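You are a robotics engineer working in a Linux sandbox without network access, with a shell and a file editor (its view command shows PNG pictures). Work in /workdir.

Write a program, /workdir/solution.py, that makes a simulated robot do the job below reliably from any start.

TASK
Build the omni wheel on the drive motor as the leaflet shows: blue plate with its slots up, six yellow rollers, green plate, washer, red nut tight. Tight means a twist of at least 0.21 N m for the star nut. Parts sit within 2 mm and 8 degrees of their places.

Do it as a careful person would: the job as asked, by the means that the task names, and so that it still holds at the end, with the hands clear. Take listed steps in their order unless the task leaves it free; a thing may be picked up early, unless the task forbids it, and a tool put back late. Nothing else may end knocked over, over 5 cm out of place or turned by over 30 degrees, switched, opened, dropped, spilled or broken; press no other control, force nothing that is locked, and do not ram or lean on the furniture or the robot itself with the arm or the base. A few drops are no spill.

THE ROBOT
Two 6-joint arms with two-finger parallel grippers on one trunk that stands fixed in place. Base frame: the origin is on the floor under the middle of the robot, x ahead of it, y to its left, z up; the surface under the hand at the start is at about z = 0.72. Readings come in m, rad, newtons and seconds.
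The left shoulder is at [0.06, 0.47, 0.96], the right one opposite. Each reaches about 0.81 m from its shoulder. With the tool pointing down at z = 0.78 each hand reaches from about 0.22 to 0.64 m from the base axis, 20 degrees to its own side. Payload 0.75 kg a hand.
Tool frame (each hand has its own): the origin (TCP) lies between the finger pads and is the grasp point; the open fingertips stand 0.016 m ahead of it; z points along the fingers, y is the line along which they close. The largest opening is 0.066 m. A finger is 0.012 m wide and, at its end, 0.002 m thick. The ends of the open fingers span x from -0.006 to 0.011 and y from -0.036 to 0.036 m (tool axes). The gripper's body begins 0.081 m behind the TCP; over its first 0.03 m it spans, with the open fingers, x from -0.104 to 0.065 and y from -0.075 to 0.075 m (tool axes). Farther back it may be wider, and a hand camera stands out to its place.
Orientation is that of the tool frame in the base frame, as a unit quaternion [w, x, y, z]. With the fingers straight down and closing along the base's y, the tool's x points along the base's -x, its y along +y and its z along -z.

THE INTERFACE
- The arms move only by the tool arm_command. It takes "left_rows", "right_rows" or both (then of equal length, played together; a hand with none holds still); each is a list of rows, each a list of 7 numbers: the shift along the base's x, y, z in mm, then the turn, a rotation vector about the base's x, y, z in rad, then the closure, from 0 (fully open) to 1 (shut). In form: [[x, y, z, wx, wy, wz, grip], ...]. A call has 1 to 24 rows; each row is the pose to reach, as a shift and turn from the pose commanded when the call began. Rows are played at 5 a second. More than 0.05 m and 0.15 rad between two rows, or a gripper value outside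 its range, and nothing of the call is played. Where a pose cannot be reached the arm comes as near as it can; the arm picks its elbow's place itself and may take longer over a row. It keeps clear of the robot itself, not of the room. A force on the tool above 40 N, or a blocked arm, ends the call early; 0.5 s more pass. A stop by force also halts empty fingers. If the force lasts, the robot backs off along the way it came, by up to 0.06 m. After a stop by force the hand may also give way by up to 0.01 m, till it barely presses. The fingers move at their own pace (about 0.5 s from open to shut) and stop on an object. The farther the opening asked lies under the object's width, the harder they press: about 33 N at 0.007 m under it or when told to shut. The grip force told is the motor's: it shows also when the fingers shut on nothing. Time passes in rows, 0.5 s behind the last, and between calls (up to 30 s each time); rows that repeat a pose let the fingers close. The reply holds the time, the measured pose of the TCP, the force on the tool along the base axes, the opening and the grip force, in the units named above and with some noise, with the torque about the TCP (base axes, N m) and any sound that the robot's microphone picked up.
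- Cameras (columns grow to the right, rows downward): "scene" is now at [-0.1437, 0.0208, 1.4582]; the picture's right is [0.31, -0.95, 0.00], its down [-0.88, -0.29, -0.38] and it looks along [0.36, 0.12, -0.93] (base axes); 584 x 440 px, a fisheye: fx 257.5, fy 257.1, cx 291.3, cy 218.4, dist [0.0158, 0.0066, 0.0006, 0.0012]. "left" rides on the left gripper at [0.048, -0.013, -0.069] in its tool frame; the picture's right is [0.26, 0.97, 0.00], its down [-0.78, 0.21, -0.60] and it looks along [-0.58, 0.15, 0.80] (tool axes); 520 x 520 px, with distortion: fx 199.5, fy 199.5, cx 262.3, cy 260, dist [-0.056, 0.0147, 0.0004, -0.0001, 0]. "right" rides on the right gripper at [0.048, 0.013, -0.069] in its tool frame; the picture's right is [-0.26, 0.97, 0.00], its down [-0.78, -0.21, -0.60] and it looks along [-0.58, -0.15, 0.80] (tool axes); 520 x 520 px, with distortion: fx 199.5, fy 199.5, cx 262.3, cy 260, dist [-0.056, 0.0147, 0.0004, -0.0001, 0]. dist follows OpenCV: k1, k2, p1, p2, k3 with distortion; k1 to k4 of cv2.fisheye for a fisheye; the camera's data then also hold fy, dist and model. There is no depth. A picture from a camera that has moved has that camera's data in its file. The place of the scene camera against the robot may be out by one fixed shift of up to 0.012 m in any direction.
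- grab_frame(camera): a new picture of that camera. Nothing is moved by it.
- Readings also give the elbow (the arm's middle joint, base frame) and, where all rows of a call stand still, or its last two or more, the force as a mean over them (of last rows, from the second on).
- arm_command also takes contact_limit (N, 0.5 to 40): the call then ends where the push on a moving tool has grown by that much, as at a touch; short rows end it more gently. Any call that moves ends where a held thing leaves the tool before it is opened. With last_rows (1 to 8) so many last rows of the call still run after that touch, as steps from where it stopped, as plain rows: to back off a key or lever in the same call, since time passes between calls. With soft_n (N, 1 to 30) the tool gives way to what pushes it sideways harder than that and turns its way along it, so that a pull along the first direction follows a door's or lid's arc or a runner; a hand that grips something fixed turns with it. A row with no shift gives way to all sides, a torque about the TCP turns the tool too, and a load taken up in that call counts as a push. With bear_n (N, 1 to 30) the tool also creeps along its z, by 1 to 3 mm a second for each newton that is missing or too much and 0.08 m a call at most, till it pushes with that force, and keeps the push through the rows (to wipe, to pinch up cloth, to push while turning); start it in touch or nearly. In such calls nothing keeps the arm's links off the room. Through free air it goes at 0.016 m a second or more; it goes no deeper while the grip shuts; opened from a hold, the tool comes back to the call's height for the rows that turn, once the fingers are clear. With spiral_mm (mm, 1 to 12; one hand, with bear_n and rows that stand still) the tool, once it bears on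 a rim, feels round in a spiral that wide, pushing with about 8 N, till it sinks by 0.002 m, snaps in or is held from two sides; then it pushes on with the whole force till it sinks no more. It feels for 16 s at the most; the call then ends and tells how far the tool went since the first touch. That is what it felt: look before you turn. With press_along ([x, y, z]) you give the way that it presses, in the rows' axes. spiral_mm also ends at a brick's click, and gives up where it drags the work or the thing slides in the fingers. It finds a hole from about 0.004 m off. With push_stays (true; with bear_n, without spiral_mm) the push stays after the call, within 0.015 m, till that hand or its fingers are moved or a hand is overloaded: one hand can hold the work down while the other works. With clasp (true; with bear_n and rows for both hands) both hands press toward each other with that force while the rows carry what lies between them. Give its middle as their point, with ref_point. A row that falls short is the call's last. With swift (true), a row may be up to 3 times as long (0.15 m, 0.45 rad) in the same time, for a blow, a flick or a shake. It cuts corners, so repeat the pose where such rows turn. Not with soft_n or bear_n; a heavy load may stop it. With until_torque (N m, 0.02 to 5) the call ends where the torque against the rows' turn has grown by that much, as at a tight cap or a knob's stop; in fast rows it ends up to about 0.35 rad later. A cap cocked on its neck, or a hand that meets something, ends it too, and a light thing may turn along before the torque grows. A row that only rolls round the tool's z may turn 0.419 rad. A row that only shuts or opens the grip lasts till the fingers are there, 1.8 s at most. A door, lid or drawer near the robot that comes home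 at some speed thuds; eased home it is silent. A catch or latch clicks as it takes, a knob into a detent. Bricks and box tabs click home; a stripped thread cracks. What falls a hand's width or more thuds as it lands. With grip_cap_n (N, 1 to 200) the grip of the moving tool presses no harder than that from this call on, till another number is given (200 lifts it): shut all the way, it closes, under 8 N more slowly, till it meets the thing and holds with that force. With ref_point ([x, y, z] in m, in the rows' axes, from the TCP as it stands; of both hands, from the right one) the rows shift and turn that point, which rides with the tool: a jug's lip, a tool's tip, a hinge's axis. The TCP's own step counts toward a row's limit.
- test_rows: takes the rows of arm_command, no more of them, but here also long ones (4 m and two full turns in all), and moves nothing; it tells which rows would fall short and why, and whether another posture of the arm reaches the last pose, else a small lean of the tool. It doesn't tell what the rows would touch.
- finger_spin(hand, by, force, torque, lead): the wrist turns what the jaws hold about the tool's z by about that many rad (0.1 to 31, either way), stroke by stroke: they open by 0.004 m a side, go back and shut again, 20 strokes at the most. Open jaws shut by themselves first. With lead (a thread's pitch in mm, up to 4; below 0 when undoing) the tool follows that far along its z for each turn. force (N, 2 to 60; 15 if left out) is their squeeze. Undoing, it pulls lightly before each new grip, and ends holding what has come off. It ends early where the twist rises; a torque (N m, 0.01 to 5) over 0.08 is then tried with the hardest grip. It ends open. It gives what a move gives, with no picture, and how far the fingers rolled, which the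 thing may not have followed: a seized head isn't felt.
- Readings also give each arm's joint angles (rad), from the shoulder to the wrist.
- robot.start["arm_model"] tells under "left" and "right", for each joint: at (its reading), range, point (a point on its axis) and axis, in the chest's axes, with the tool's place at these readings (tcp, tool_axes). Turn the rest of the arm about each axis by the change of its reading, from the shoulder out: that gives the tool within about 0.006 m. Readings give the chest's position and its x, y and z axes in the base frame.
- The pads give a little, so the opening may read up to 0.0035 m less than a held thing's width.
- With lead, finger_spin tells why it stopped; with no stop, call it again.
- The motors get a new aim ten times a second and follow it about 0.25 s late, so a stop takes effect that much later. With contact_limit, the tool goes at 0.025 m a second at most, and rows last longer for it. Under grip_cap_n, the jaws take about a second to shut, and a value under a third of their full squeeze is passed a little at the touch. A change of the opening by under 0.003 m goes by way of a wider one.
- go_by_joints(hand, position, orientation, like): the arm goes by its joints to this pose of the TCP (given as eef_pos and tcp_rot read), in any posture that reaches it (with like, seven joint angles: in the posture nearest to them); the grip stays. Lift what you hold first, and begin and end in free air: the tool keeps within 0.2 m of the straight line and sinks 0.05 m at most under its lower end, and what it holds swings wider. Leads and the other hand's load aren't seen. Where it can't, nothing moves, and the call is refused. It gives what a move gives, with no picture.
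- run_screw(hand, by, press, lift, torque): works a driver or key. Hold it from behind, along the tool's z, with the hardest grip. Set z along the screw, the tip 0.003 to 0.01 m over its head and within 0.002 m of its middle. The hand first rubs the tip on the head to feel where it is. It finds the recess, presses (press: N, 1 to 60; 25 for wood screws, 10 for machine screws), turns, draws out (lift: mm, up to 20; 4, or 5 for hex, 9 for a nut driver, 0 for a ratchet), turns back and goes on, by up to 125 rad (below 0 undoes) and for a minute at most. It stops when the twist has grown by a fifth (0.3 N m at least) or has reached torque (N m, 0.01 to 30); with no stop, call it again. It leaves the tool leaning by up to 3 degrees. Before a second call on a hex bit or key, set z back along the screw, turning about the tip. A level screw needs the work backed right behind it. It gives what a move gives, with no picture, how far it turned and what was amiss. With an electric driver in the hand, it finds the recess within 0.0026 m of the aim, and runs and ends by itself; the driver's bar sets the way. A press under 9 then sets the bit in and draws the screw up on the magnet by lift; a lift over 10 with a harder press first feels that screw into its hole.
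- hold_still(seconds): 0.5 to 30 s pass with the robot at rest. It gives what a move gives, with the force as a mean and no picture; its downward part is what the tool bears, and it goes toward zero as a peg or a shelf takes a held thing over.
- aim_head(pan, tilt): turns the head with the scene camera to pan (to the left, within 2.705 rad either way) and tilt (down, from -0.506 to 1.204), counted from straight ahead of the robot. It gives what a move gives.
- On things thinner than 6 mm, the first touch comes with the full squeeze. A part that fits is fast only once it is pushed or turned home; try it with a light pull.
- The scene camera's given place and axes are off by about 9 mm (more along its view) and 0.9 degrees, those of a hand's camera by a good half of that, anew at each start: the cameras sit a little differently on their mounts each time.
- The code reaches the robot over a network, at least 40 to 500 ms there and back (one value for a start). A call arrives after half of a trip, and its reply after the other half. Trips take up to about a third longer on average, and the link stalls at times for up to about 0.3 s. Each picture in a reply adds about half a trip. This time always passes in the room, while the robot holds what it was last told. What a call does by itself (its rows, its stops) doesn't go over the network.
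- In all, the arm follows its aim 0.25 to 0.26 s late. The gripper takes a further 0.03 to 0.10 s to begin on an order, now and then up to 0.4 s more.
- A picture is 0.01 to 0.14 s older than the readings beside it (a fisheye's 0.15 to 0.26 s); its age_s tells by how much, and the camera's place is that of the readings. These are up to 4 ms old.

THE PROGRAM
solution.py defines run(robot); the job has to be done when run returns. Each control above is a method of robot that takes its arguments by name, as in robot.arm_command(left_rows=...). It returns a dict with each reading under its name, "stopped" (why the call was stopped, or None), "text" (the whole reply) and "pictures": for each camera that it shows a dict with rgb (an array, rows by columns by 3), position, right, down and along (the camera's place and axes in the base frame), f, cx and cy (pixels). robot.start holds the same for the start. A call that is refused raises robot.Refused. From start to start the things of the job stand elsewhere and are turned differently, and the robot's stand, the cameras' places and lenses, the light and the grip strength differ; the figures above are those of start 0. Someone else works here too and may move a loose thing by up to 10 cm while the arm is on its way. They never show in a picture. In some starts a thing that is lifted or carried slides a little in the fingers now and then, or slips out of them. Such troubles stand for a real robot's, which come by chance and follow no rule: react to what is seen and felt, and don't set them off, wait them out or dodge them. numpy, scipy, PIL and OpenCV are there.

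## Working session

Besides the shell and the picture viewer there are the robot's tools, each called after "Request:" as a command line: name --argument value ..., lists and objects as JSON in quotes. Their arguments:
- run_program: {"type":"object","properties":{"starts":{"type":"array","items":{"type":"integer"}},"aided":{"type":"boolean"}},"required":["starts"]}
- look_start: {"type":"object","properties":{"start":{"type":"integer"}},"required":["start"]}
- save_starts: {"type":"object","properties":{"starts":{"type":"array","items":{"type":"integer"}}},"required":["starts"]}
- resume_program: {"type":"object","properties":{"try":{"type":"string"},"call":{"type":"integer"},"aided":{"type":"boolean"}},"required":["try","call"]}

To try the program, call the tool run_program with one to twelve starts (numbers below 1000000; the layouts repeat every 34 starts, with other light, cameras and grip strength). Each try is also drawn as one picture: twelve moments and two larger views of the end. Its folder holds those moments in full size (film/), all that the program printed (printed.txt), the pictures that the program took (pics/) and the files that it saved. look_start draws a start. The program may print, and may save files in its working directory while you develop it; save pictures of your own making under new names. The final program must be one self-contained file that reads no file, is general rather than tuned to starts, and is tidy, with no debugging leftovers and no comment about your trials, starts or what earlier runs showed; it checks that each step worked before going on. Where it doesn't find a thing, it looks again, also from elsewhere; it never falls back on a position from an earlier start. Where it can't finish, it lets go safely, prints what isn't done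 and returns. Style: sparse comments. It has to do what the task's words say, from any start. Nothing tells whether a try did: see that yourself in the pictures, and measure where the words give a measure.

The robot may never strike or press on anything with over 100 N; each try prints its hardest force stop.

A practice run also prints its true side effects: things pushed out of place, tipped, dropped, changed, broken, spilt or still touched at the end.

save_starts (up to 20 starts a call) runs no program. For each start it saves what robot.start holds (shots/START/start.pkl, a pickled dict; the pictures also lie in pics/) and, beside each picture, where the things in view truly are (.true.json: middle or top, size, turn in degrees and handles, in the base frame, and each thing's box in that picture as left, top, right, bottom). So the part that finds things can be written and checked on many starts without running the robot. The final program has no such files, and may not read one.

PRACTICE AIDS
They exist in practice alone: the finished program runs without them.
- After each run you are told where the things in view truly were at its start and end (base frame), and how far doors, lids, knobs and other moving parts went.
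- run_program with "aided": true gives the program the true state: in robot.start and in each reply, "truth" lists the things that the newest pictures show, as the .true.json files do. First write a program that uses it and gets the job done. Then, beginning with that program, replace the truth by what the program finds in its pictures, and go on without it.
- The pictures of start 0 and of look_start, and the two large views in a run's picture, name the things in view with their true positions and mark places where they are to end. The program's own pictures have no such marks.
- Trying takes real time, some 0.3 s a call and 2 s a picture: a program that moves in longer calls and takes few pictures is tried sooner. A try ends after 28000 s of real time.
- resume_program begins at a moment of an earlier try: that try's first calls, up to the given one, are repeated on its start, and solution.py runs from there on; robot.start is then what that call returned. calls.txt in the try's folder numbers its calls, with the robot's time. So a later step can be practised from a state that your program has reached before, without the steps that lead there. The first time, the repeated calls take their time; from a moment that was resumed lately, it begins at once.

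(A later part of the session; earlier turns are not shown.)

```bash
cd /workdir && cat src/g_room.py src/h_gauge.py src/i_scene.py
```

```text
# ---------------------------------------------------------------- keeping clear

def lattice(xs, ys, zs, pad):
    return np.array([[x, y, z, pad] for x in xs for y in ys for z in zs]) * MM


def finger_points():
    rows = [lattice([25], [8, 26], [-51], 4)]
    for h in (0, 2, 4, 7, 10, 14, 18, 23, 29, 36, 44, 54, 66, 78):
        (x0, y0, z), *_, (x1, y1, _) = finger_section(min(h, 60))
        rows.append(lattice(np.linspace(x0, x1, 5), np.linspace(y0, y1, 2 + h // 20), [16.16 - h], 0.05 * h))
    return np.vstack(rows)


# Rows of x, y, z and a radius, in the tool's frame.
FINGER = finger_points()
GRIPPER = np.vstack([lattice([-13, 13], np.linspace(-67, 67, 11), [-86, -103], 12),
                     lattice([-35, -55], [-13, 13], [-108, -125], 14),
                     lattice([-73, -93], [-13, 13], [-91, -115], 14),
                     lattice([35, 54], [-13, 13], [-74, -85], 14),
                     lattice([0], [0], [-135, -155, -178, -200], 42)])

LEAFLET_FACE = pose((-0.096, 0, 0), ry(0.505))
# The leaflet's stand counts from the table under its middle; wall, window sill and table count from the motor.
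STAND = Shape([apply(LEAFLET_FACE, box((-3, -214, -20), (200, 214, 306)))], 1.0)
WALL = Shape([box((193, -1500, -500), (600, 1500, 1500)), box((135, -275, 270), (300, 1500, 325))], 1.0)
# The robot's own deck and the feet of its arms, with the room that it keeps around them.
DECK = Shape([box((-500, -700, 0), (198, 700, 824))]
             + [lathe([(120, 800), (120, 910)], 12) + [0.06, y, 0] for y in (-0.47, 0.47)], 1.0)
TABLE_X, TABLE_Y = (-0.205, 0.195), (-0.38, 0.54)
SLAB = Shape([box((-2000, -2000, -300), (2000, 2000, 0))], 1.0)
CRUISE = 30 * MM


def hand_points(opening, kind=None, T=None):
    """The hand as points, with a part of some kind held at pose T."""
    one = FINGER + [0, opening / 2, 0, 0]
    load = apply(T, kind.shape.points[::len(kind.shape.points) // 70]) if kind else np.zeros((0, 3))
    return np.vstack([GRIPPER, one, one * [1, -1, 1, 1], np.c_[load, np.zeros(len(load))]])


def arm_points(chain, q, hand):
    T, _, joints = chain.frames(q)
    fore = np.c_[np.linspace(joints[2], joints[3], 8), np.full(8, 0.04)]
    return np.vstack([np.c_[apply(T, hand[:, :3]), hand[:, 3]], fore])


def clearance(points, obstacles):
    """How far the points stay from the obstacles, pairs of shape and pose; 30 mm is as good as more."""
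    rows = points.reshape(-1, 4)
    room = np.full(len(rows), 0.03)
    for shape, T in obstacles:
        near = np.linalg.norm(rows[:, :3] - T[:3, 3], axis=1) - rows[:, 3] < shape.size + 0.03
        if near.any():
            room[near] = np.minimum(room[near], shape.depth(apply(inv(T), rows[near, :3])) - rows[near, 3])
    return room.reshape(points.shape[:-1]).min(-1)


def route(chain, q0, q1, hand, obstacles, room=0.018):
    """Joint angles to pass on a clear way from q0 to q1, or None."""
    obstacles = obstacles + [(SLAB, pose(UP * (TABLE + CRUISE)))]
    ends = [(points, clearance(points, obstacles)) for points in (arm_points(chain, q, hand) for q in (q0, q1))]

    def clear(a, b):
        n = 2 + int(np.abs(b - a) @ [60, 60, 40, 20, 20, 10])
        points = np.array([arm_points(chain, q, hand) for q in np.linspace(a, b, n)])
        # Close to either end the way may be as narrow as it is there.
        need = room
        for end, slack in ends:
            away = np.linalg.norm(points[:, :, :3] - end[:, :3], axis=-1).max(1)
            need = np.minimum(need, min(slack, room) - 0.002 + 0.08 * away)
        return (clearance(points, obstacles) >= need).all()

    def exits(q):
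        """Ways out of a pose, each a step longer than the one before."""
        T, found = chain.fk(q), [(0.0, [q])]
        inward, rises = unit((chain.shoulder - T[:3, 3]) * [1, 1, 0]), (0.0, 0.025, 0.07, 0.14)
        offsets = [up * UP for up in rises[1:]] + [back * way + up * UP for way in (inward, flat(np.pi), flat(-1.9))
                                                   for back in (0.05, 0.11, 0.2) for up in rises]
        for d in sorted(offsets, key=np.linalg.norm):
            s = chain.ik(shifted(T, d))
            if chain.ease(s) > 0 and clearance(arm_points(chain, s, hand), obstacles) > 0:
                way = next((way for _, way in found[:1] + found[:0:-1][:4] if clear(way[-1], s)), None)
                found += [(np.linalg.norm(d) + 0.05 * len(way), way + [s])] if way else []
        return found

    if clear(q0, q1):
        return [q1]
    firsts, lasts = exits(q0), exits(q1)
    for _, a, b in sorted(((c0 + c1, a, b) for c0, a in firsts for c1, b in lasts), key=lambda w: w[0]):
        if clear(a[-1], b[-1]):
            return a[1:] + b[::-1]
    return None


def easiest(arm, poses, hand, obstacles, rise=0.0, most_lean=47 * DEG):
    """The strain and the index of the least awkward of some poses of the tool, each reached from above."""
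    ranked = []
    for i, T in enumerate(poses):
        lean = np.arccos(np.clip(-T[2, 2], -1, 1))
        ease = arm.chain.ease(arm.true.ik(T)) if lean < most_lean else 0
        if ease > 0.08:
            ranked.append((2 * lean ** 2, ease, i))
    best = (np.inf, None)
    body = np.r_[:len(GRIPPER), len(hand):len(hand) + 8]
    for strain, ease, i in sorted(ranked, key=lambda r: r[0] + 0.35 / r[1]):
        if strain + 0.35 / ease + 0.4 >= best[0]:
            break
        qs = [arm.true.ik(shifted(poses[i], s * rise * UP)) for s in ((0, 0.15, 0.45, 1) if rise else (0,))]
        ease = min(map(arm.chain.ease, qs))
        if ease < 0.08:
            continue
        points = np.array([arm_points(arm.true, q, hand) for q in qs])
        # Boards and things not yet seen are lower than this.
        wide = min(clearance(points[:, body], obstacles).min(), 3 * ((points[0, body] @ [0, 0, 1, -1]).min() - TABLE - 0.017))
        fine = clearance(np.delete(points, body, 1), obstacles).min() if wide > 1 * MM else 0
        if fine > 0.3 * MM and points[0, :, 2].min() > TABLE - 0.5 * MM:
            best = min(best, (strain + 0.35 / ease + 0.012 / (wide + 0.002) + 0.002 / (fine + 0.001), i))
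    return best


# ---------------------------------------------------------------- where things truly are

class Thing:
    """A part at pose T: in the base frame, or in the tool's frame of the arm that holds it."""

    def __init__(self, kind, T):
        self.kind, self.T, self.holder = kind, T, None

    def place(self):
        return self.holder.tool() @ self.T if self.holder else self.T


class Gauge:
    """A Kalman filter over the poses of things and the errors of the arms.

    An arm's errors are its joints' offsets, its camera's mount and its stand."""

    ERRORS = np.array([12, 8, 8, 45, 30, 45] + [5, 5, 5, 7, 7, 7] + [4, 4, 2, 5, 5, 1]) * 1e-3
    WANDER = np.array([1, 1.5, 1.5, 2, 2, 2]) * 1e-3

    def __init__(self, arms):
        self.arms, self.things = list(arms), []
        self.P = np.diag(np.tile(self.ERRORS, len(self.arms)) ** 2)
        self.lens = {arm.name: arm.mount for arm in self.arms}
        self.seen_at = {arm.name: arm.q for arm in self.arms}

    def slot(self, thing):
        first = 18 * len(self.arms) + 6 * self.things.index(thing)
        return slice(first, first + 6)

    def forget(self, thing):
        if thing in self.things:
            keep = np.delete(np.arange(len(self.P)), self.slot(thing))
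            self.P = self.P[np.ix_(keep, keep)]
            self.things.remove(thing)

    def expect(self, thing, spread, along=np.zeros(3)):
        """Starts a thing afresh, with these standard deviations in mm and mrad, and one more along a line."""
        self.forget(thing)
        self.things.append(thing)
        self.P = np.pad(self.P, (0, 6))
        self.P[-6:-3, -6:-3] = np.outer(along, along)
        self.loosen(thing, spread)

    def loosen(self, thing, spread):
        self.P[self.slot(thing), self.slot(thing)] += np.diag((np.array(spread) * 1e-3) ** 2)

    def tie(self, thing, other, spread):
        """Starts a thing afresh that sits on another."""
        self.expect(thing, spread)
        J = np.eye(len(self.P))
        J[self.slot(thing), self.slot(other)] = lever(other.T[:3, 3], thing.T[:3, 3])
        self.P = J @ self.P @ J.T

    def camera(self, arm):
        return arm.tool() @ self.lens[arm.name]

    def take(self, arm, picture):
        view = View(picture)
        first = 18 * self.arms.index(arm)
        travel = np.abs(arm.q - self.seen_at[arm.name]).max()
        self.P[first:first + 6, first:first + 6] += np.diag(self.WANDER ** 2 * min(travel, 1.0) + 1e-4 ** 2)
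        self.seen_at[arm.name] = arm.q
        view.arm, view.T = arm, self.camera(arm)
        view.fingers = fingers(arm.opening)
        return view

    def predict(self, arm, thing):
        """A thing's pose in the camera's frame, and its Jacobian; no thing means the fingers."""
        tool, axes, points = arm.true.frames(arm.q)
        camera = tool @ self.lens[arm.name]
        place = thing.place() if thing else tool
        at, first = place[:3, 3], 18 * self.arms.index(arm)
        from_tool = np.kron(np.eye(2), tool[:3, :3])
        J = np.zeros((6, len(self.P)))
        J[:, first + 6:first + 12] = -lever(camera[:3, 3], at) @ from_tool
        if thing and thing.holder:
            J[:, self.slot(thing)] = from_tool
        elif thing:
            J[:, self.slot(thing)] = np.eye(6)
            J[:, first:first + 6] = -np.c_[np.cross(axes, at - points), axes].T
            J[:, first + 12:first + 18] = -lever(points[0], at)
        return inv(camera) @ place, np.kron(np.eye(2), camera[:3, :3].T) @ J

    def update(self, J, info, pull):
        gain = self.P @ J.T @ np.linalg.inv(np.eye(len(J)) + info @ J @ self.P @ J.T)
        step = gain @ pull
        self.P -= gain @ info @ J @ self.P
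        self.P = (self.P + self.P.T) / 2
        for arm, d in zip(self.arms, step[:18 * len(self.arms)].reshape(-1, 18)):
            arm.true.offset = arm.true.offset + d[:6]
            self.lens[arm.name] = nudged(self.lens[arm.name], d[6:12])
            arm.true.shoulder = arm.true.shoulder + d[12:15]
            arm.true.stand = rot(d[15:]) @ arm.true.stand
        for thing in self.things:
            thing.T = nudged(thing.T, step[self.slot(thing)])

    def level(self, thing):
        """Takes a thing that is nearly level to be level."""
        axes = thing.T[:3, :1 if thing.kind is ROLLER else 2].T
        if np.abs(axes[:, 2]).max() < 0.17:
            J = np.cross(axes, UP) @ np.eye(len(self.P))[self.slot(thing)][3:]
            self.update(J, np.eye(len(J)) / 0.015 ** 2, -axes[:, 2] / 0.015 ** 2)

    def in_the_way(self, view, thing):
        """Shapes that may hide a thing, with their poses in the camera's frame."""
        back = inv(self.camera(view.arm))
        near = [t for t in self.things if t is not thing and (
            t.holder is view.arm or np.linalg.norm(t.place()[:2, 3] - thing.place()[:2, 3]) < 0.12)]
        return [(view.fingers, inv(self.lens[view.arm.name]))] + [(t.kind.shape, back @ t.place()) for t in near]

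    def in_sight(self, view, thing, margin=40):
        """The share of a thing's outline that nothing known hides."""
        T, shape = self.predict(view.arm, thing)[0], thing.kind.shape
        if T[2, 3] < 0.02 or np.linalg.norm(T[:3, 3]) > 0.34 - margin * MM or not view.inside(view.project(T[:3, 3]), margin):
            return 0.0
        return len(outline(view, shape, T, self.in_the_way(view, thing))[0]) / max(len(outline(view, shape, T)[0]), 1)

    def match(self, view, thing, turns=np.zeros((1, 3))):
        """Fits a thing, or the fingers, around where it is expected, without taking the result in.

        turns are the rotations by which the thing may differ from that."""
        T, J = self.predict(view.arm, thing)
        far = np.linalg.norm(T[:3, 3])
        shape, colour = (thing.kind.shape, thing.kind.colour) if thing else (view.fingers, None)
        others = self.in_the_way(view, thing) if thing else ()
        # What no picture tells better: the edges' bias, above all along the line of sight.
        bias = max(0.004, 0.35 * far / view.f[0] / shape.size)
        floor = np.diag([(0.0006 * far) ** 2] * 3 + [(0.7 * bias) ** 2] * 3)
        floor[:3, :3] += bias ** 2 * np.outer(T[:3, 3], T[:3, 3])
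        spread = J @ self.P @ J.T + floor
        across = np.eye(3) - np.outer(T[:3, 3], T[:3, 3]) / far ** 2
        blur = np.sqrt(np.linalg.eigvalsh(across @ spread[:3, :3] @ across)[-1]) * view.f[0] / far
        starts, spans = [(T, T)], (3, 2, 2)
        if thing is None and blur > 1:
            starts, spans = [(shift_dark_shape(view, shape, T), T)], (5, 4, 3, 2, 2)
        elif blur > 1 or len(turns) > 1:
            turned = [nudged(T, np.r_[0, 0, 0, turn @ view.T[:3, :3]]) for turn in turns]
            tries = [(*slide_outline(view, shape, t, colour, others, min(3 * blur + 1, 45)), t) for t in turned]
            starts = [t[1:] for t in sorted(tries, key=lambda t: -t[0])[:3 + len(turns) // 30]]
            spans = (5, 4, 3, 2, 2)
        firm = np.linalg.inv(spread)
        fit, centre = max(((fit_shape(view, shape, start, colour, others, (centre, firm), spans), centre)
                           for start, centre in starts), key=lambda f: f[0].share * min(f[0].count, 10))
        d = gap(centre, fit.T)
        soften = np.linalg.inv(np.eye(6) + fit.info @ floor)
        fit.J, fit.turn, fit.odd = J, np.linalg.solve(T, centre), d @ firm @ d
        fit.info, fit.pull = soften @ fit.info, soften @ (fit.info + firm) @ d
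        L("fit", view, thing, fit, d, blur)
        if fit.count < 7 or fit.odd > 40:
            fit.share = 0.0
        return fit

    def accept(self, view, thing, fit):
        if thing:
            thing.T = thing.T @ fit.turn
        self.update(fit.J, fit.info, fit.pull)
        view.T = self.camera(view.arm)

    def measure(self, view, thing, share=0.55, turns=np.zeros((1, 3))):
        """Looks for a thing where it is expected; says whether it was found there."""
        fit = self.match(view, thing, turns)
        if fit.share >= share:
            self.accept(view, thing, fit)
        return fit.share >= share

    def track(self, view, thing):
        """The same for a thing that may have shifted."""
        self.loosen(thing, [0.3, 0.3, 0.3, 10, 10, 10])
        fit, steady = self.match(view, thing), self.P.copy()
        if fit.share < 0.8:
            self.loosen(thing, [4, 4, 4, 120, 120, 120])
            pivots = np.outer(np.arange(-3, 4) * 0.2, view.arm.tool()[:3, 1])
            moved = self.match(view, thing, pivots if thing.holder else thing.kind.turns)
            if moved.share > max(fit.share + 0.17, 0.62):
                self.accept(view, thing, moved)
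                return True
            self.P = steady
        if fit.share > 0.45:
            self.accept(view, thing, fit)
        return fit.share > 0.45


# ---------------------------------------------------------------- finding things

LEAFLET = Shape([box((0, -210, 0), (1, 210, 300))], 4 * MM, creases=True)
# Coloured drawings on the leaflet: mm to the right of its middle, and up from its lower edge.
DRAWINGS = {"blue": [(-49, 216), (-18, 254)],
            "yellow": [(87, 254), (-194, 26), (-111, 26), (177, 60), (117, 60)],
            "green": [(152, 218), (186, 251), (-153, 22), (48, 95)],
            "red": [(-16, 123), (-51, 91), (48, 113), (147, 60)]}
BESIDE_LEAFLET = np.array([-0.087, -0.288, 0])


def find_leaflet(view):
    """The pose on the table under the leaflet's middle, and a score for it from 0 to 1."""
    spots = [(cv2.GaussianBlur(cv2.dilate(view.colour(name), np.ones((3, 3))), (0, 0), 1.5),
              apply(LEAFLET_FACE, np.array([(0, -u, v) for u, v in at]) * MM)) for name, at in DRAWINGS.items()]
    feet = np.stack(np.meshgrid(np.arange(0.3, 0.85, 0.008), np.arange(-0.5, 0.9, 0.008), [TABLE]), -1).reshape(-1, 1, 3)
    best = (0.0, None)
    for yaw in np.arange(-12, 13, 3) * DEG:
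        score = sum(np.sqrt(view.sample(image, view.pixels(feet + at @ rz(yaw).T))).mean(1) for image, at in spots) / 4
        best = max(best, (score.max(), pose(feet[score.argmax(), 0], rz(yaw))), key=lambda b: b[0])
    score, leaflet = best
    if leaflet is None:
        return None, 0.0
    T = inv(view.T) @ leaflet @ LEAFLET_FACE
    back = np.kron(np.eye(2), view.T[:3, :3].T)
    firm = back @ np.diag(np.array([0.03, 0.02, 0.02, 0.012, 0.012, 0.05]) ** -2) @ back.T
    leaflet = view.T @ fit_shape(view, LEAFLET, T, None, (), (T, firm), (5, 4, 3, 2, 2)).T @ inv(LEAFLET_FACE)
    return pose(leaflet[:3, 3], rz(heading(leaflet[:3, 0]))), score


def place_leaflet(views, T):
    """Shifts and turns the leaflet on the table till its edges lie on those in the hands' pictures."""
    corners = np.array([(0, -210, 300), (0, -210, 0), (0, 210, 0), (0, 210, 300)]) * MM
    rim = np.vstack([np.linspace(a, b, 32)[1:-1] for a, b in zip(corners, corners[1:])])
    outward = np.repeat([[0, -1, 0], [0, 0, -1], [0, 1, 0]], 30, 0)
    for step, count in ((3 * MM, 9), (1 * MM, 3)):
        X = apply(LEAFLET_FACE, rim + outward * np.array([-1.8, -0.6, 0.6, 1.8])[:, None, None] * max(step, 2 * MM))
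        shifts = np.mgrid[-count:count + 1, -count:count + 1, 0:1].reshape(3, -1).T * step
        tries = []
        for a in np.arange(-count, count + 1) * step / 0.24:
            turned, score = T @ pose(R=rz(a)), 0
            for view in views:
                P = apply(inv(view.T), apply(turned, X) + shifts[:, None, None])
                uv = view.project(P)
                c = np.log(view.sample(view.rgb, uv) + 20)
                seen = (view.inside(uv) & (P[..., 2] > 0.03) & (c.mean(-1) > np.log(60))).all(1)
                inner, outer = c[:, :2], c[:, 2:]
                rise = np.linalg.norm((inner - outer).mean(1), axis=-1) - np.linalg.norm(np.ptp(inner, axis=1), axis=-1)
                score = score + (np.clip(rise, 0, 0.2) * seen).sum(1)
            tries.append((score.max(), shifted(turned, shifts[score.argmax()])))
        T = max(tries, key=lambda t: t[0])[1]
    return T


def find_motor(view, leaflet):
    """The motor's place in the head's picture."""
    near = apply(leaflet, BESIDE_LEAFLET)
    _, T = max((slide_outline(view, MOTOR.shape, inv(view.T) @ pose(near, rz(a * DEG)), None, (), 16)
                for a in range(-8, 9, 4)), key=lambda t: t[0])
    return view.on_level(view.pixels(apply(view.T @ T, 0.03 * UP)), TABLE + 0.03) - 0.03 * UP


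def on_table(room, X, margin=0.0):
    x, y = np.moveaxis(apply(inv(room), X)[..., :2], -1, 0)
    return (x > TABLE_X[0] + margin) & (x < TABLE_X[1] - margin) & (y > TABLE_Y[0] + margin) & (y < TABLE_Y[1] - margin)


def bare_table(view, room):
    """Points on the table, and how far each lies from anything else that the picture shows."""
    step = 4 * MM
    x, y = np.meshgrid(np.arange(*TABLE_X, step), np.arange(*TABLE_Y, step))
    X = apply(room, np.dstack([x, y, 0 * x]))
    c = np.log(view.sample(view.rgb, view.pixels(X)) + 15)
    c -= np.median(c, (0, 1))
    light = c.mean(-1)
    bare = (np.ptp(c, axis=-1) < 0.17) & (np.abs(light) < 0.6) & (np.hypot(*np.gradient(light)) < 0.06)
    return X.reshape(-1, 3), step * ndimage.distance_transform_edt(np.pad(bare, 1))[1:-1, 1:-1].ravel()


def sightings(view, kind, room, hidden, strength=0.45):
    """Middles of the patches of a part's colour that lie on the table, the most like it first.

    hidden holds shapes and their poses in the base frame, where patches don't count."""
    level = TABLE + kind.height / 2 + 0.004
    image = view.colour(kind.colour)
    v, u = np.nonzero(image > strength)
    rays = view.rays(np.c_[u, v])
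    X = view.on_level(np.c_[u, v], level)
    ok = on_table(room, X, -0.03)
    for shape, T in hidden:
        far = shape.reach_from_camera(inv(view.T) @ T, rays[ok])
        ok[ok] = far > np.linalg.norm(X[ok] - view.T[:3, 3], axis=1) + 0.004
    mask = np.zeros(image.shape, np.uint8)
    mask[v[ok], u[ok]] = 1
    labels = ndimage.label(cv2.dilate(mask, np.ones((3, 3))))[0][v[ok], u[ok]]
    X, found = X[ok], []
    # Each pixel's share of the area as seen from the front.
    area = ((X - view.T[:3, 3]) ** 2).sum(1) / view.f.prod() * (1 if view.fisheye else rays[ok, 2] ** 3)
    whole = min(1.7 * kind.radius ** 2, 2600 * MM ** 2)
    for label in np.unique(labels):
        points, size = X[labels == label], area[labels == label].sum() / whole
        if size < 0.15:
            continue
        count = int(np.clip(round(size + 0.1), 1, 6)) if kind is ROLLER else 1
        along = np.linalg.svd(points - points.mean(0), full_matrices=False)[2][0]
        for part in np.array_split(points[np.argsort(points @ along)], count):
            found.append((abs(np.log(size / count)), part.mean(0)))
    return [p for _, p in sorted(found, key=lambda f: f[0])]


def washer_sightings(view, room):
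    """Places on the table where the picture shows a ring of the washer's size, the clearest first."""
    step, found = 0.8 * MM, []
    g = np.arange(-0.16, 0.16, step)
    x, y = np.meshgrid(g[200 - 22:200 + 23], g[200 - 22:200 + 23])
    r = np.hypot(x, y)
    rings = [np.exp(-0.5 * ((r - radius) / (0.6 * MM)) ** 2) for radius in (WASHER.radius, 4.6 * MM)]
    rings = [(w / w.sum() * np.exp(-2j * np.arctan2(y, x))).astype(np.complex64) for w in rings]
    for level in TABLE + np.array([5, 15, 24]) * MM:
        X = view.on_level(view.size * [0.5, 0.38], level) + np.dstack([*np.meshgrid(g, g), np.zeros((len(g),) * 2)])
        uv = view.pixels(X)
        image = cv2.GaussianBlur(np.log(view.sample(view.rgb, uv) + 30), (0, 0), 0.9)
        dy, dx = np.gradient(image, axis=(0, 1))
        # Edge directions doubled, so that dark on light counts as light on dark does.
        edges = ((dx + 1j * dy) ** 2).sum(-1)
        edges = (edges / (np.abs(edges) + 0.04 ** 2)).astype(np.complex64)
        outer, inner = (cv2.filter2D(edges.real, -1, w.real) - cv2.filter2D(edges.imag, -1, w.imag) for w in rings)
        plastic = cv2.filter2D(view.sample(sum(map(view.colour, HUES)), uv), -1, (r < 0.011) / (r < 0.011).sum())
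        score = np.minimum(outer, inner) * view.inside(uv, 10) * on_table(room, X) * (plastic < 0.3)
        peaks = np.argwhere((score == ndimage.maximum_filter(score, 25)) & (score > 0.2))
        found += [(score[i, j] + outer[i, j], X[i, j] - WASHER.height / 2 * UP) for i, j in peaks]
    return [p for _, p in sorted(found, key=lambda f: -f[0])[:4]]
```

```bash
cd /workdir && sed -n 1,330p src/k_job.py
```

```text
# ---------------------------------------------------------------- the job

HOVER = 38 * MM
RELAY = 25.0
WHEEL_ROOM = Shape([lathe([(56, 66), (56, 112), (22, 145)], 12)], 1.0)


class Trouble(Exception):
    """A step didn't work out."""


class Hopeless(Exception):
    """The job can't be finished."""


class Seat:
    """A place for a part: the pose T on a base thing, or in the base frame.

    Heights count in mm from there. The part touches nothing above the first of the stages, at the others
    the robot feels whether it still follows, and it may stop short by slack. The fingers stay above floor."""

    def __init__(self, kind, base, T, stages, slack=1.6, floor=-100, twins=None):
        self.kind, self.base, self.T, self.twins = kind, base, T, twins or kind.twins
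        self.stages, self.slack, self.floor = np.array(stages) * MM, slack * MM, floor * MM
        self.hover = self.stages[0] + 29 * MM
        self.part = None

    def place(self):
        return self.base.T @ self.T if self.base else self.T

    def tool(self, grip, up=0.0):
        """The tool's pose, grip being that in the part's frame."""
        place = self.place()
        T = place @ grip
        lowest = apply(T, TIP)[2] - TIP_HALF * abs(T[2, 0]) - 0.015 * abs(T[2, 1])
        return shifted(T, max(up, place[2, 3] + self.floor + 0.6 * MM - lowest) * UP)

    def holds(self, thing):
        d = min((gap(self.place() @ twin, thing.T) for twin in self.twins), key=lambda d: np.linalg.norm(d[3:]))
        L("sits", mmdeg(d), thing)
        return np.linalg.norm(d[:2]) < 1.9 * MM and d[2] < self.slack + 0.3 * MM and np.linalg.norm(d[3:5]) < 0.11


class Bench:
    """The table with all that is known to be on it, and the ways of getting about and looking."""

    def __init__(self, robot):
        self.robot = robot
        self.arms = [Arm(robot, name) for name in HANDS]
        self.gauge = Gauge(self.arms)
        self.leaflet = self.motor = self.active = self.clear = self.head_view = None
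        self.head_shift = np.zeros(3)
        self.margin = 0.025
        self.loose, self.leads = [], {}

    def room(self):
        return pose(np.r_[self.motor.T[:2, 3], TABLE], rz(heading(self.motor.T[:3, 0])))

    def obstacles(self, *without):
        things = [(t.kind.shape, t.T) for t in self.gauge.things if not t.holder and t not in without]
        return [(WALL, self.room()), (DECK, pose()), (STAND, self.leaflet)] + things

    def hand(self, arm, margin=0.0):
        load = (arm.held.kind, arm.held.T) if arm.held else ()
        return hand_points(arm.opening, *load) + [0, 0, 0, margin + self.margin]

    @staticmethod
    def home(arm):
        return arm.chain.ik(pose((0.27, arm.chain.shoulder[1], 1.0), facing(0)))

    def travel(self, arm, q):
        if self.active is not arm:
            self.park()
        self.active = arm
        if arm.adrift:
            arm.pin(arm.q)
        way = route(arm.true, arm.q, q, self.hand(arm), self.obstacles())
        if way is None:
            raise Trouble("there is no clear way")
        self.clear = None
        arm.follow([s for a, b in zip([arm.q] + way, way) for s in arm.divide(a, b, 0.04)], settle=2)
        self.clear = arm.tool()[2, 3]

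    def park(self):
        if self.active:
            self.travel(self.active, self.home(self.active))
        self.active = None

    def nearest(self, p):
        return min(self.arms, key=lambda arm: max(np.linalg.norm((p - arm.true.shoulder)[:2]), 0.55)
                   - 0.02 * (arm is self.active))

    def picture(self, arm):
        return self.gauge.take(arm, self.robot.grab_frame(camera=arm.name)["pictures"][arm.name])

    def look_at(self, arm, p, distance=0.11, swing=0.0):
        """A picture of the point p, taken about that far from the fingers."""
        toward = heading(p - arm.true.shoulder)
        for yaws, farther in (([swing], 0), ([swing / 2], 0), ([0, -0.5, 0.5], 0), ([0, -0.5, 0.5], 0.04), ([0], 0.1)):
            turns = [facing(toward + yaw, lean) for yaw in yaws for lean in np.arange(0, 1.01, 0.125)]
            poses = [pose(p - R[:, 2] * (distance + farther), R) for R in turns]
            _, i = easiest(arm, poses, self.hand(arm, 0.01), self.obstacles(), most_lean=1.05)
            if i is not None:
                self.travel(arm, arm.angles(poses[i]))
                return self.picture(arm)
        raise Trouble("a place is out of sight")

    def head_picture(self):
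        self.park()
        self.head_view = View(self.robot.grab_frame(camera="scene")["pictures"]["scene"])
        self.head_view.T = shifted(self.head_view.T, self.head_shift)
        return self.head_view

    def survey(self):
        """Finds the leaflet and the motor beside it, roughly."""
        for pan, tilt in ((0, 0.9), (0.25, 0.8), (-0.25, 1.0)):
            self.robot.aim_head(pan=pan, tilt=tilt)
            leaflet, score = find_leaflet(self.head_picture())
            if score > 0.3:
                break
        else:
            raise Hopeless("the leaflet and the motor are not in sight")
        self.correct_head((TABLE - leaflet[2, 3]) * UP)
        self.motor = Thing(MOTOR, pose(find_motor(self.head_view, shifted(leaflet, self.head_shift))))
        self.gauge.expect(self.motor, [16, 16, 2, 2, 2, 40])
        self.leaflet = self.room() @ pose(-BESIDE_LEAFLET)

    def correct_head(self, shift):
        self.head_shift = self.head_shift + shift
        self.head_view.T = shifted(self.head_view.T, shift)

    def note_leads(self, strength=0.45):
        """Notes where parts seem to lie in the head's last picture."""
        hidden = [(STAND, self.leaflet), (WHEEL_ROOM, self.room())]
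        for kind in (BLUE, ROLLER, GREEN, NUT):
            self.leads[kind] = sightings(self.head_view, kind, self.room(), hidden, strength)
        L("leads", {kind.name: len(p) for kind, p in self.leads.items()})

    def tune(self, arm):
        """Learns an arm's errors from several looks at the motor; gives the pictures."""
        views = []
        for distance, swing in ((0.15, 0.0), (0.11, 0.8), (0.11, -0.8), (0.2, 0.4), (0.2, -0.4), (0.13, 0.0)):
            guess = self.motor.T
            view = self.look_at(arm, guess[:3, 3] + 0.06 * UP, distance, swing)
            self.gauge.loosen(self.motor, [0, 0, 0, 0, 0, 10])
            if self.gauge.measure(view, self.motor, 0.66, np.outer([0] if views else np.arange(-12, 13, 3) * DEG, UP)):
                views.append((view, inv(self.motor.T) @ view.T))
                shift = (self.motor.T - guess)[:3, 3] * [1, 1, 0]
                self.correct_head(shift)
                self.leaflet = shifted(self.leaflet, shift)
            if len(views) == 3:
                for view, T in views:
                    view.T = self.motor.T @ T
                return [view for view, _ in views]
        raise Hopeless("the motor can't be made out")

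    def begin(self):
        for arm in self.arms:
            self.gauge.measure(self.gauge.take(arm, self.robot.start["pictures"][arm.name]), None)
            arm.pin(arm.q + [0, -0.15, 0.12, 0, 0.03, 0])
            arm.follow(arm.divide(arm.q, self.home(arm), 0.045))
        self.survey()
        views = [view for arm in self.arms for view in self.tune(arm)]
        self.leaflet = place_leaflet(views, self.room() @ pose(-BESIDE_LEAFLET))
        self.margin = 0.0
        self.note_leads()
        L("motor", self.motor, "leaflet", self.leaflet[:2, 3], heading(self.leaflet[:3, 0]) / DEG)

    def drop(self, thing):
        self.gauge.forget(thing)
        self.loose = [t for t in self.loose if t is not thing]

    def lose(self, thing):
        p = thing.place()[:3, 3]
        self.drop(thing)
        self.leads.setdefault(thing.kind, []).insert(0, np.r_[p[:2], TABLE + 0.01])

    def lying(self, kind):
        return [t for t in self.loose if t.kind is kind]

    def overlaps(self, thing):
        return any(np.linalg.norm((t.T - thing.T)[:3, 3]) < min(t.kind.radius, thing.kind.radius)
                   for t in self.gauge.things if t is not thing and not t.holder)

    def spot(self, view, wanted, tumbled=False):
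        """Takes in the loose parts that a hand's picture shows well; the wanted kind may lie tilted."""
        for thing in self.loose:
            if self.gauge.in_sight(view, thing) > 0.7 and not self.gauge.track(view, thing):
                self.drop(thing)
        for kind in (BLUE, GREEN, NUT, ROLLER, WASHER):
            if kind is not WASHER:
                points = sightings(view, kind, self.room(), [(view.fingers, view.arm.tool())] + self.obstacles()[2:])
            elif wanted in (BLUE, WASHER):
                points = washer_sightings(view, self.room())
            else:
                continue
            for p in points:
                if kind is ROLLER or not self.lying(kind):
                    self.identify(view, kind, p, tumbled and kind is wanted)

    def identify(self, view, kind, p, tumbled):
        sight = p - view.T[:3, 3]
        thing = Thing(kind, pose(p + (kind.rest - kind.height / 2) * UP))
        if np.linalg.norm(sight) > 0.33 or self.overlaps(thing):
            return
        lean = 150 if tumbled else 120 if kind is ROLLER else 30
        self.gauge.expect(thing, [3, 3, 3, lean, lean, 200], (0.025 if tumbled else 0.011) * sight / sight[2])
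        share = 0.65 if kind.colour else 0.8
        if (self.gauge.measure(view, thing, share, kind.tumbles if tumbled else kind.turns)
                and self.gauge.in_sight(view, thing, 0) > 0.45 and not self.overlaps(thing)):
            self.gauge.level(thing)
            self.loose.append(thing)
            L("spotted", thing)
        else:
            self.gauge.forget(thing)

    def inspect(self, p, kind, distance=0.12, swing=0.0, tumbled=False):
        arm = self.nearest(p)
        arm.jaws(arm.WIDE)
        try:
            self.spot(self.look_at(arm, p, distance, swing), kind, tumbled)
        except Trouble:
            pass

    def follow_leads(self, kind, wanted, swings=(0.0,)):
        leads = self.leads.setdefault(kind, [])
        while leads and len(self.lying(kind)) < wanted:
            p = leads.pop(0)
            for swing in swings:
                if all(np.linalg.norm((t.T[:3, 3] - p)[:2]) > 0.02 for t in self.lying(kind)):
                    self.inspect(p, kind, 0.12, swing, swing != 0)

    def search(self, kind, wanted):
        """Looks for loose parts of a kind, ever more widely as long as none is known."""
        self.follow_leads(kind, wanted)
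        for strength in (0.45, 0.15):
            if not self.lying(kind) and kind.colour:
                self.head_picture()
                self.note_leads(strength)
                self.follow_leads(kind, wanted, (0.0, 0.7, -0.7))
        around = [(0.09, -0.05), (-0.08, -0.06), (-0.08, 0.06), (0.09, 0.05)]
        sweep = around + [(x, y) for y in (-0.17, -0.3) for x in (-0.1, 0.09)] + [(-0.11, y) for y in (0.17, 0.31, 0.45)]
        for tumbled in (False, True):
            for p in sweep:
                if self.lying(kind):
                    return
                self.inspect(apply(self.room(), (*p, 0)), kind, 0.16, 0.5 * tumbled, tumbled)
        if not self.lying(kind):
            raise Hopeless(f"no {kind.name} is to be seen")


class Job(Bench):
    def __init__(self, robot):
        super().__init__(robot)
        self.seats, self.setbacks, self.blocked = [], [], []
        self.trim = {}
        self.plan = None
        self.fails = 0

    # ------------------------------------------------------------ planning

    def taking(self, arm, thing, grip):
        """The strain of a grip on a thing, and the best pose of the tool for it in the thing's frame."""
        ways = [twin @ grip.T for twin in thing.kind.twins]
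        strain, i = easiest(arm, [thing.T @ T for T in ways], hand_points(grip.opening), self.obstacles(thing), HOVER)
        return strain, None if i is None else ways[i]

    def placing(self, arm, seat, grip, held):
        """The same for setting down a part on which the tool has the pose held; gives the part's turn."""
        poses = [seat.tool(twin @ held) for twin in seat.twins]
        strain, i = easiest(arm, poses, hand_points(grip.width + 5 * MM), self.obstacles(seat.base), seat.hover)
        return strain, None if i is None else seat.twins[i]

    def dislike(self, arm, grip, p):
        """Extra strain for what has gone wrong at that place before."""
        return sum(1.5 + 3 * (g is grip) for a, g, at in self.setbacks if a is arm and np.linalg.norm(at - p) < 0.015)

    def choose(self, things, seats):
        """The arm, thing, grip and seat to go on with."""
        kind = things[0].kind
        best = np.full((len(things), len(seats)), 1e3)
        ways = {}
        for arm in self.arms:
            for grip in kind.grips:
                take = [self.taking(arm, t, grip)[0] + self.dislike(arm, grip, t.T[:3, 3]) for t in things]
                if min(take) == np.inf:
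                    continue
                put = [self.placing(arm, seat, grip, grip.T)[0] if grip.final else np.inf for seat in seats]
                strain = np.add.outer(take, np.minimum(put, RELAY)) + 0.3 * (arm is not self.active)
                ways.update({(i, j): (arm, things[i], grip, seats[j]) for i, j in np.argwhere(strain < best)})
                best = np.minimum(best, strain)
        pairs = [pair for pair in zip(*linear_sum_assignment(best)) if pair in ways]
        L("choose", best.round(1).tolist())
        if not pairs:
            for thing in things:
                self.lose(thing)
            raise Trouble(f"the {kind.name} is out of reach")

        def urgency(pair):
            arm, thing, _, seat = ways[pair]
            astray = thing.T[2, 3] > TABLE + 0.05
            return astray, best[pair] < RELAY, arm is self.active, np.linalg.norm(seat.place()[:3, 3] - arm.true.shoulder)

        return ways[max(pairs, key=urgency)]

    def free_spots(self, kind, arms):
        """Bare places on the table with room for a part, those handiest for the arms first."""
        X, free = bare_table(self.head_view, self.room())
        for p, radius in [(t.T[:3, 3], t.kind.radius) for t in self.gauge.things if not t.holder] + self.blocked:
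            free = np.minimum(free, np.linalg.norm((X - p)[:, :2], axis=1) - radius)
        free = np.minimum(free, STAND.depth(apply(inv(self.leaflet), X))) - kind.radius
        cost = sum(np.maximum(np.linalg.norm((X - arm.true.shoulder)[:, :2], axis=1), 0.53) for arm in arms)
        cost = np.where((free > 0.004) & on_table(self.room(), X, 0.045), cost - 4 * np.minimum(free, 0.025), np.inf)
        while cost.min() < np.inf:
            p = X[cost.argmin()]
            cost[np.linalg.norm(X - p, axis=1) < 0.03] = np.inf
            yield p

    def stopover(self, arm, seats):
        """A place on the table for the part in the hand, from which it can be taken to one of the seats."""
        kind = arm.held.kind
        onward = [(min([np.inf] + [self.placing(other, seat, grip, grip.T)[0] for seat in seats]), other, grip)
                  for other in self.arms for grip in kind.grips if grip.final]
        onward = sorted((way for way in onward if way[0] < np.inf), key=lambda way: way[0])
        best = (np.inf, None, None)
        for n, p in enumerate(self.free_spots(kind, [arm] + [way[1] for way in onward[:1]])):
            for turn in kind.turns[::2]:
                seat = Seat(kind, None, pose(p + kind.rest * UP, rot(turn)), (9, 5, 2, -1, -4), 7)
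                put, twin = self.placing(arm, seat, arm.grip, inv(arm.held.T))
                total = put + (RELAY if onward else 0)
```

```bash
cd /workdir && sed -n 331,640p src/k_job.py
```

```text
                for strain, other, grip in onward:
                    if put + strain + 1 < min(total, best[0]):
                        total = min(total, put + strain + self.taking(other, Thing(kind, seat.T), grip)[0])
                best = min(best, (total, seat, twin), key=lambda b: b[0])
            if best[0] < 5 + 0.6 * n:
                break
        L("stopover", best[0], n, best[1] and best[1].T[:3, 3])
        if best[1] is None:
            raise Hopeless(f"there is no place to set the {kind.name} down")
        return best[1:]

    # ------------------------------------------------------------ handling

    def close_in(self, arm, thing, grip, choice):
        """Brings the open fingers around a thing; choice() gives the tool's pose in its frame."""
        arm.jaws(grip.opening)
        for looks in range(5):
            way = choice()
            if way is None:
                raise Trouble(f"the {thing.kind.name} can't be gripped that way")
            above = shifted(thing.T @ way, HOVER * UP)
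            if np.abs(gap(arm.tool(), above) / np.repeat([0.005, 0.2], 3)).max() > 1 or arm.adrift:
                self.travel(arm, arm.angles(above))
                self.gauge.loosen(thing, [1.5, 1.5, 2.5, 20, 20, 30])
            elif looks:
                break
            self.look_for(arm, thing)

        def aim(up):
            return shifted(thing.T @ way, (up + self.trim.get((arm, grip), 0)) * UP)

        arm.land(lambda: aim(2 * MM), TIP, grip.depth / MM + 2, lambda: self.look_for(arm, thing), 1.0 * MM)
        arm.slide(apply(aim(0), TIP), TIP, 0.1, False)

    def squeeze(self, arm, kind, grip):
        arm.jaws(0)
        L("closed", arm.opening, arm.squeeze)
        if not -5 * MM < arm.opening - grip.width < 2 * MM:
            # Too wide a grip has met something lower down, too narrow a one has passed over the part.
            trim = self.trim.get((arm, grip), 0) + np.sign(arm.opening - grip.width) * MM
            self.trim[arm, grip] = np.clip(trim, -1 * MM, 2 * MM)
            arm.jaws(max(grip.opening, arm.opening + 10 * MM))
            raise Trouble(f"the grip on the {kind.name} failed")

    def fetch(self, arm, thing, grip):
        self.setbacks.append((arm, grip, thing.T[:3, 3]))
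        self.close_in(arm, thing, grip, lambda: self.taking(arm, thing, grip)[1])
        self.squeeze(arm, thing.kind, grip)
        self.setbacks.pop()
        self.drop(thing)
        thing.T = inv(arm.tool()) @ thing.T
        thing.T[1, 3] = 0
        thing.holder, arm.held, arm.grip = arm, thing, grip
        self.gauge.expect(thing, [1, 0.4, 1, 30, 60, 30])
        arm.glide(shifted(arm.tool(), HOVER * UP), free=False)
        self.look_down(arm)

    def look_for(self, arm, thing):
        if not self.gauge.track(self.picture(arm), thing):
            if thing in self.loose:
                self.lose(thing)
            raise Trouble(f"the {thing.kind.name} is no longer where it was")
        self.gauge.level(thing)
        L("seen", thing)

    def look_down(self, arm, seat=None):
        """Measures the part in the hand and what it is to go on."""
        view = self.picture(arm)
        if not self.gauge.track(view, arm.held) and (seat is None or seat.base):
            raise Trouble(f"the {arm.held.kind.name} can't be made out in the hand")
        L("held", mmdeg(min((gap(pose(), arm.held.T @ w @ arm.grip.T) for w in arm.held.kind.twins), key=lambda d: np.linalg.norm(d[3:]))), arm.held)
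        if seat and seat.base:
            self.gauge.measure(view, self.motor, 0.45)
            if seat.base is not self.motor and not self.gauge.track(view, seat.base):
                raise Trouble(f"the {seat.base.kind.name} can't be made out")

    def lower(self, arm, seat, twin):
        """Takes the part in the hand down to its seat."""
        thing = arm.held

        def aim(up):
            return seat.tool(twin @ inv(thing.T), up)

        self.travel(arm, arm.angles(aim(seat.hover)))
        self.look_down(arm, seat)
        arm.land(lambda: aim(seat.stages[0]), thing.T[:3, 3], 8, lambda: self.look_down(arm, seat),
                 (0.65 if seat.base else 2) * MM)
        for up in seat.stages[1:]:
            goal = apply(aim(up), thing.T[:3, 3])
            for _ in range(3):
                arm.slide(goal, thing.T[:3, 3], 0.2, False)
                short = thing.place()[2, 3] - goal[2]
                if short < 0.7 * MM:
                    break
            if short > 1.6 * MM:
                arm.relax()
                break
        L("down", (thing.place()[2, 3] - apply(aim(0), thing.T[:3, 3])[2]) / MM)
        if thing.place()[2, 3] - apply(aim(0), thing.T[:3, 3])[2] > seat.slack:
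            raise Trouble(f"the {thing.kind.name} doesn't go down")

    def let_go(self, arm, seat):
        thing = arm.held
        arm.jaws(arm.grip.width + 5 * MM)
        thing.T, thing.holder, arm.held = thing.place(), None, None
        if seat.base:
            thing.T[2, 3] = seat.place()[2, 3]
        self.gauge.tie(thing, seat.base or self.motor, [1, 1, 2, 30, 30, 40])
        self.loose.append(thing)
        arm.glide(shifted(arm.tool(), seat.hover * UP), free=False)
        arm.jaws(arm.WIDE)
        view = self.picture(arm)
        if seat.base and seat.base is not self.motor:
            self.gauge.track(view, seat.base)
        if not self.gauge.track(view, thing):
            self.lose(thing)
            raise Trouble(f"the {thing.kind.name} is not where it was set down")
        return thing

    def set_aside(self, arm, seats):
        seat, twin = self.stopover(arm, seats)
        self.blocked.append((seat.T[:3, 3], 0.0))
        self.lower(arm, seat, twin)
        self.blocked.pop()
        self.let_go(arm, seat)

    def look_around(self, things, swing):
        """Measures the motor and things on it from one side."""
        p = self.motor.T[:3, 3] + HEX_TOP * UP
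        arm = self.nearest(p)
        arm.jaws(arm.WIDE)
        view = self.look_at(arm, p, 0.075, swing)
        self.gauge.measure(view, self.motor, 0.45)
        return [t for t in things if self.gauge.in_sight(view, t) > 0.5 and not self.gauge.track(view, t)]

    def enter(self, thing, seats):
        """Counts a part as built if it sits on one of the seats."""
        for seat in seats:
            if seat.part is None and np.linalg.norm((seat.place() - thing.T)[:3, 3]) < 0.012 and seat.holds(thing):
                seat.part = thing
                self.loose.remove(thing)
                return True
        return False

    def step(self, seats):
        """Takes one part a step nearer to one of these empty seats."""
        arm, kind = self.active, seats[0].kind
        if not (arm and arm.held):
            self.search(kind, len(seats))
            if any(self.enter(thing, seats) for thing in self.lying(kind)):
                return
            arm, thing, grip, self.plan = self.choose(self.lying(kind), seats)
            L("plan", arm.name, thing, kind.grips.index(grip), seats.index(self.plan))
            self.fetch(arm, thing, grip)
            L("checkpoint", self)
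        if arm.grip.final and self.fails % 4 < 3:
            for seat in sorted(seats, key=lambda s: s is not self.plan):
                _, twin = self.placing(arm, seat, arm.grip, inv(arm.held.T))
                if twin is not None:
                    return self.put(arm, seat, twin)
        self.set_aside(arm, seats)
        raise Trouble(f"the {kind.name} has to be gripped anew")

    def put(self, arm, seat, twin):
        self.lower(arm, seat, twin)
        thing = self.let_go(arm, seat)
        for swing in (0.8, -0.8):
            if self.enter(thing, [seat]):
                return
            self.gauge.loosen(thing, [1, 1, 2, 40, 40, 40])
            self.look_around([seat.base, thing][seat.base is self.motor:], swing)
        if not self.enter(thing, [seat]):
            raise Trouble(f"the {thing.kind.name} doesn't sit right")

    def recover(self):
        """Gets the hand clear after a step that went wrong."""
        arm = self.active
        if arm is None:
            return
        arm.rest()
        if arm.held and arm.opening < arm.grip.width - 5 * MM:
            self.lose(arm.held)
            arm.held = None
        if self.clear and self.clear - arm.tool()[2, 3] > 8 * MM:
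            arm.glide(pose(np.r_[arm.tool()[:2, 3], self.clear], arm.tool()[:3, :3]), free=False)

    def persist(self, action, *args):
        """Repeats an action till it goes through."""
        for self.fails in range(14):
            try:
                if self.fails:
                    self.recover()
                L("checkpoint", self)
                return action(*args)
            except (Trouble, Interrupted, self.robot.Refused) as trouble:
                L("trouble", trouble)
                reason = trouble
        raise Hopeless(reason)

    def seats_for(self, kind):
        if kind is BLUE:
            return [Seat(kind, self.motor, pose((COLLAR_TOP + BLUE.rest) * UP, rz(SIXTH / 2)), (26.5, 22, 12, 0))]
        plate = self.seats[0].part
        if kind is ROLLER:
            pocket = pose((POCKET, 0, -AXLE_DEPTH), rz(np.pi / 2))
            return [Seat(kind, plate, twin @ pocket, (12.5, 7, 0), floor=AXLE_DEPTH / MM) for twin in BLUE.twins]
        if kind is GREEN:
            return [Seat(kind, plate, pose(), (17.5, 13, 7, 3, 0))]
        if kind is WASHER:
            return [Seat(kind, self.motor, pose(HEX_TOP * UP), (21.5, 16, 8, 0), floor=0)]
        return [Seat(kind, self.motor, pose(NUT_START * UP), (8, 3, 0, -2), 2.5, twins=WASHER.twins)]

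    def mount(self, kind):
        if all(seat.kind is not kind for seat in self.seats):
            self.seats += self.seats_for(kind)
        while empty := [seat for seat in self.seats if seat.kind is kind and seat.part is None]:
            self.persist(self.step, empty)

    # ------------------------------------------------------------ tightening

    def sweep(self, nut):
        """The arm and the grip for turning the nut, the yaw at which a stroke ends, and its greatest length."""
        best = (np.inf, None)
        for arm in self.arms:
            yaws = heading(nut.T[:3, 3] - arm.true.shoulder) + np.arange(-9, 10) * 12 * DEG
            for grip in NUT.grips:
                strain = [easiest(arm, [pose(nut.T[:3, 3], rz(yaw)) @ grip.T], hand_points(grip.opening),
                                  self.obstacles(nut), HOVER)[0] for yaw in yaws]
                for steps, extra in ((6, 3.0), (11, 0.0)):
                    worst = ndimage.maximum_filter1d(strain, steps + 1, mode="constant", cval=np.inf, origin=-((steps + 1) // 2))
                    total = worst.min() + extra + self.dislike(arm, grip, nut.T[:3, 3])
                    if total < best[0]:
                        best = (total, (arm, grip, yaws[worst.argmin()], steps * 12 * DEG))
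        if best[1] is None:
            raise Hopeless("there is no room to turn the nut")
        L("strokes", best[0], best[1][0].name, NUT.grips.index(best[1][1]), best[1][2] / DEG, best[1][3] / DEG)
        return best[1]

    def swing(self, arm, angle, sink, pace, **options):
        """Turns the tool about the nut's axis."""
        axis, start = pose(self.seats[-1].part.T[:3, 3]), arm.tool()
        shares = np.linspace(0, 1, 2 + int(abs(angle) / pace))[1:]
        poses = [axis @ pose(-sink * s * UP, rz(angle * s)) @ inv(axis) @ start for s in shares]
        arm.glide(*poses, pace=0.03, turn=0.14, free=False, **options)

    def tighten(self):
        nut, cover = self.seats[-1].part, self.seats[-3].part
        arm, grip, end, room = self.sweep(nut)

        def length():
            return room - (end + room - heading(nut.T[:3, 0])) % SIXTH

        def start():
            return pose(nut.T[:3, 3], rz(end + length())) @ grip.T

        def height():
            return nut.T[2, 3] - cover.T[2, 3] - GREEN.height - WASHER.height

        self.close_in(arm, nut, grip, lambda: inv(nut.T) @ start())
        stops = 0
        for n in range(70):
            self.squeeze(arm, NUT, grip)
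            before, wanted = arm.tool(), length()
            try:
                self.swing(arm, -wanted, 1 * MM, 0.05 if height() < 2.5 * MM else 0.11, until_torque=0.3)
            except Interrupted:
                stops += 1
            turned = gap(before, arm.tool())[5]
            L("stroke", n, round(wanted / DEG), round(turned / DEG, 1), "height", round(height() / MM, 2), arm.opening,
              arm.reply[arm.name + "_ft_torque"], arm.reply[arm.name + "_wrist_force"])
            arm.jaws(grip.opening)
            nut.T = nudged(nut.T, np.array([0, 0, turned * PITCH / (2 * np.pi), 0, 0, turned]))
            if stops > 1:
                return
            self.swing(arm, gap(arm.tool(), start())[5], 0, 0.13)
            view = self.picture(arm)
            self.gauge.measure(view, cover, 0.45)
            self.gauge.loosen(nut, [0.1, 0.1, 0.2, 3, 3, 60])
            if not self.gauge.measure(view, nut, 0.45):
                raise Trouble("the nut can't be made out")
            L("miss", mmdeg(gap(arm.tool(), start())), nut)
            if abs(gap(arm.tool(), start())[5]) > 0.08:
                self.swing(arm, gap(arm.tool(), start())[5], 0, 0.13)
            if np.linalg.norm(apply(start(), TIP) - apply(arm.tool(), TIP)) > 1.2 * MM:
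                arm.slide(apply(start(), TIP), TIP, 0.1, False)
            if n % 6 == 5:
                L("checkpoint", self)

    def build(self):
        self.begin()
        for kind in (BLUE, ROLLER, GREEN, WASHER, NUT):
            self.mount(kind)
        self.persist(self.tighten)
        self.recover()
        self.park()
```

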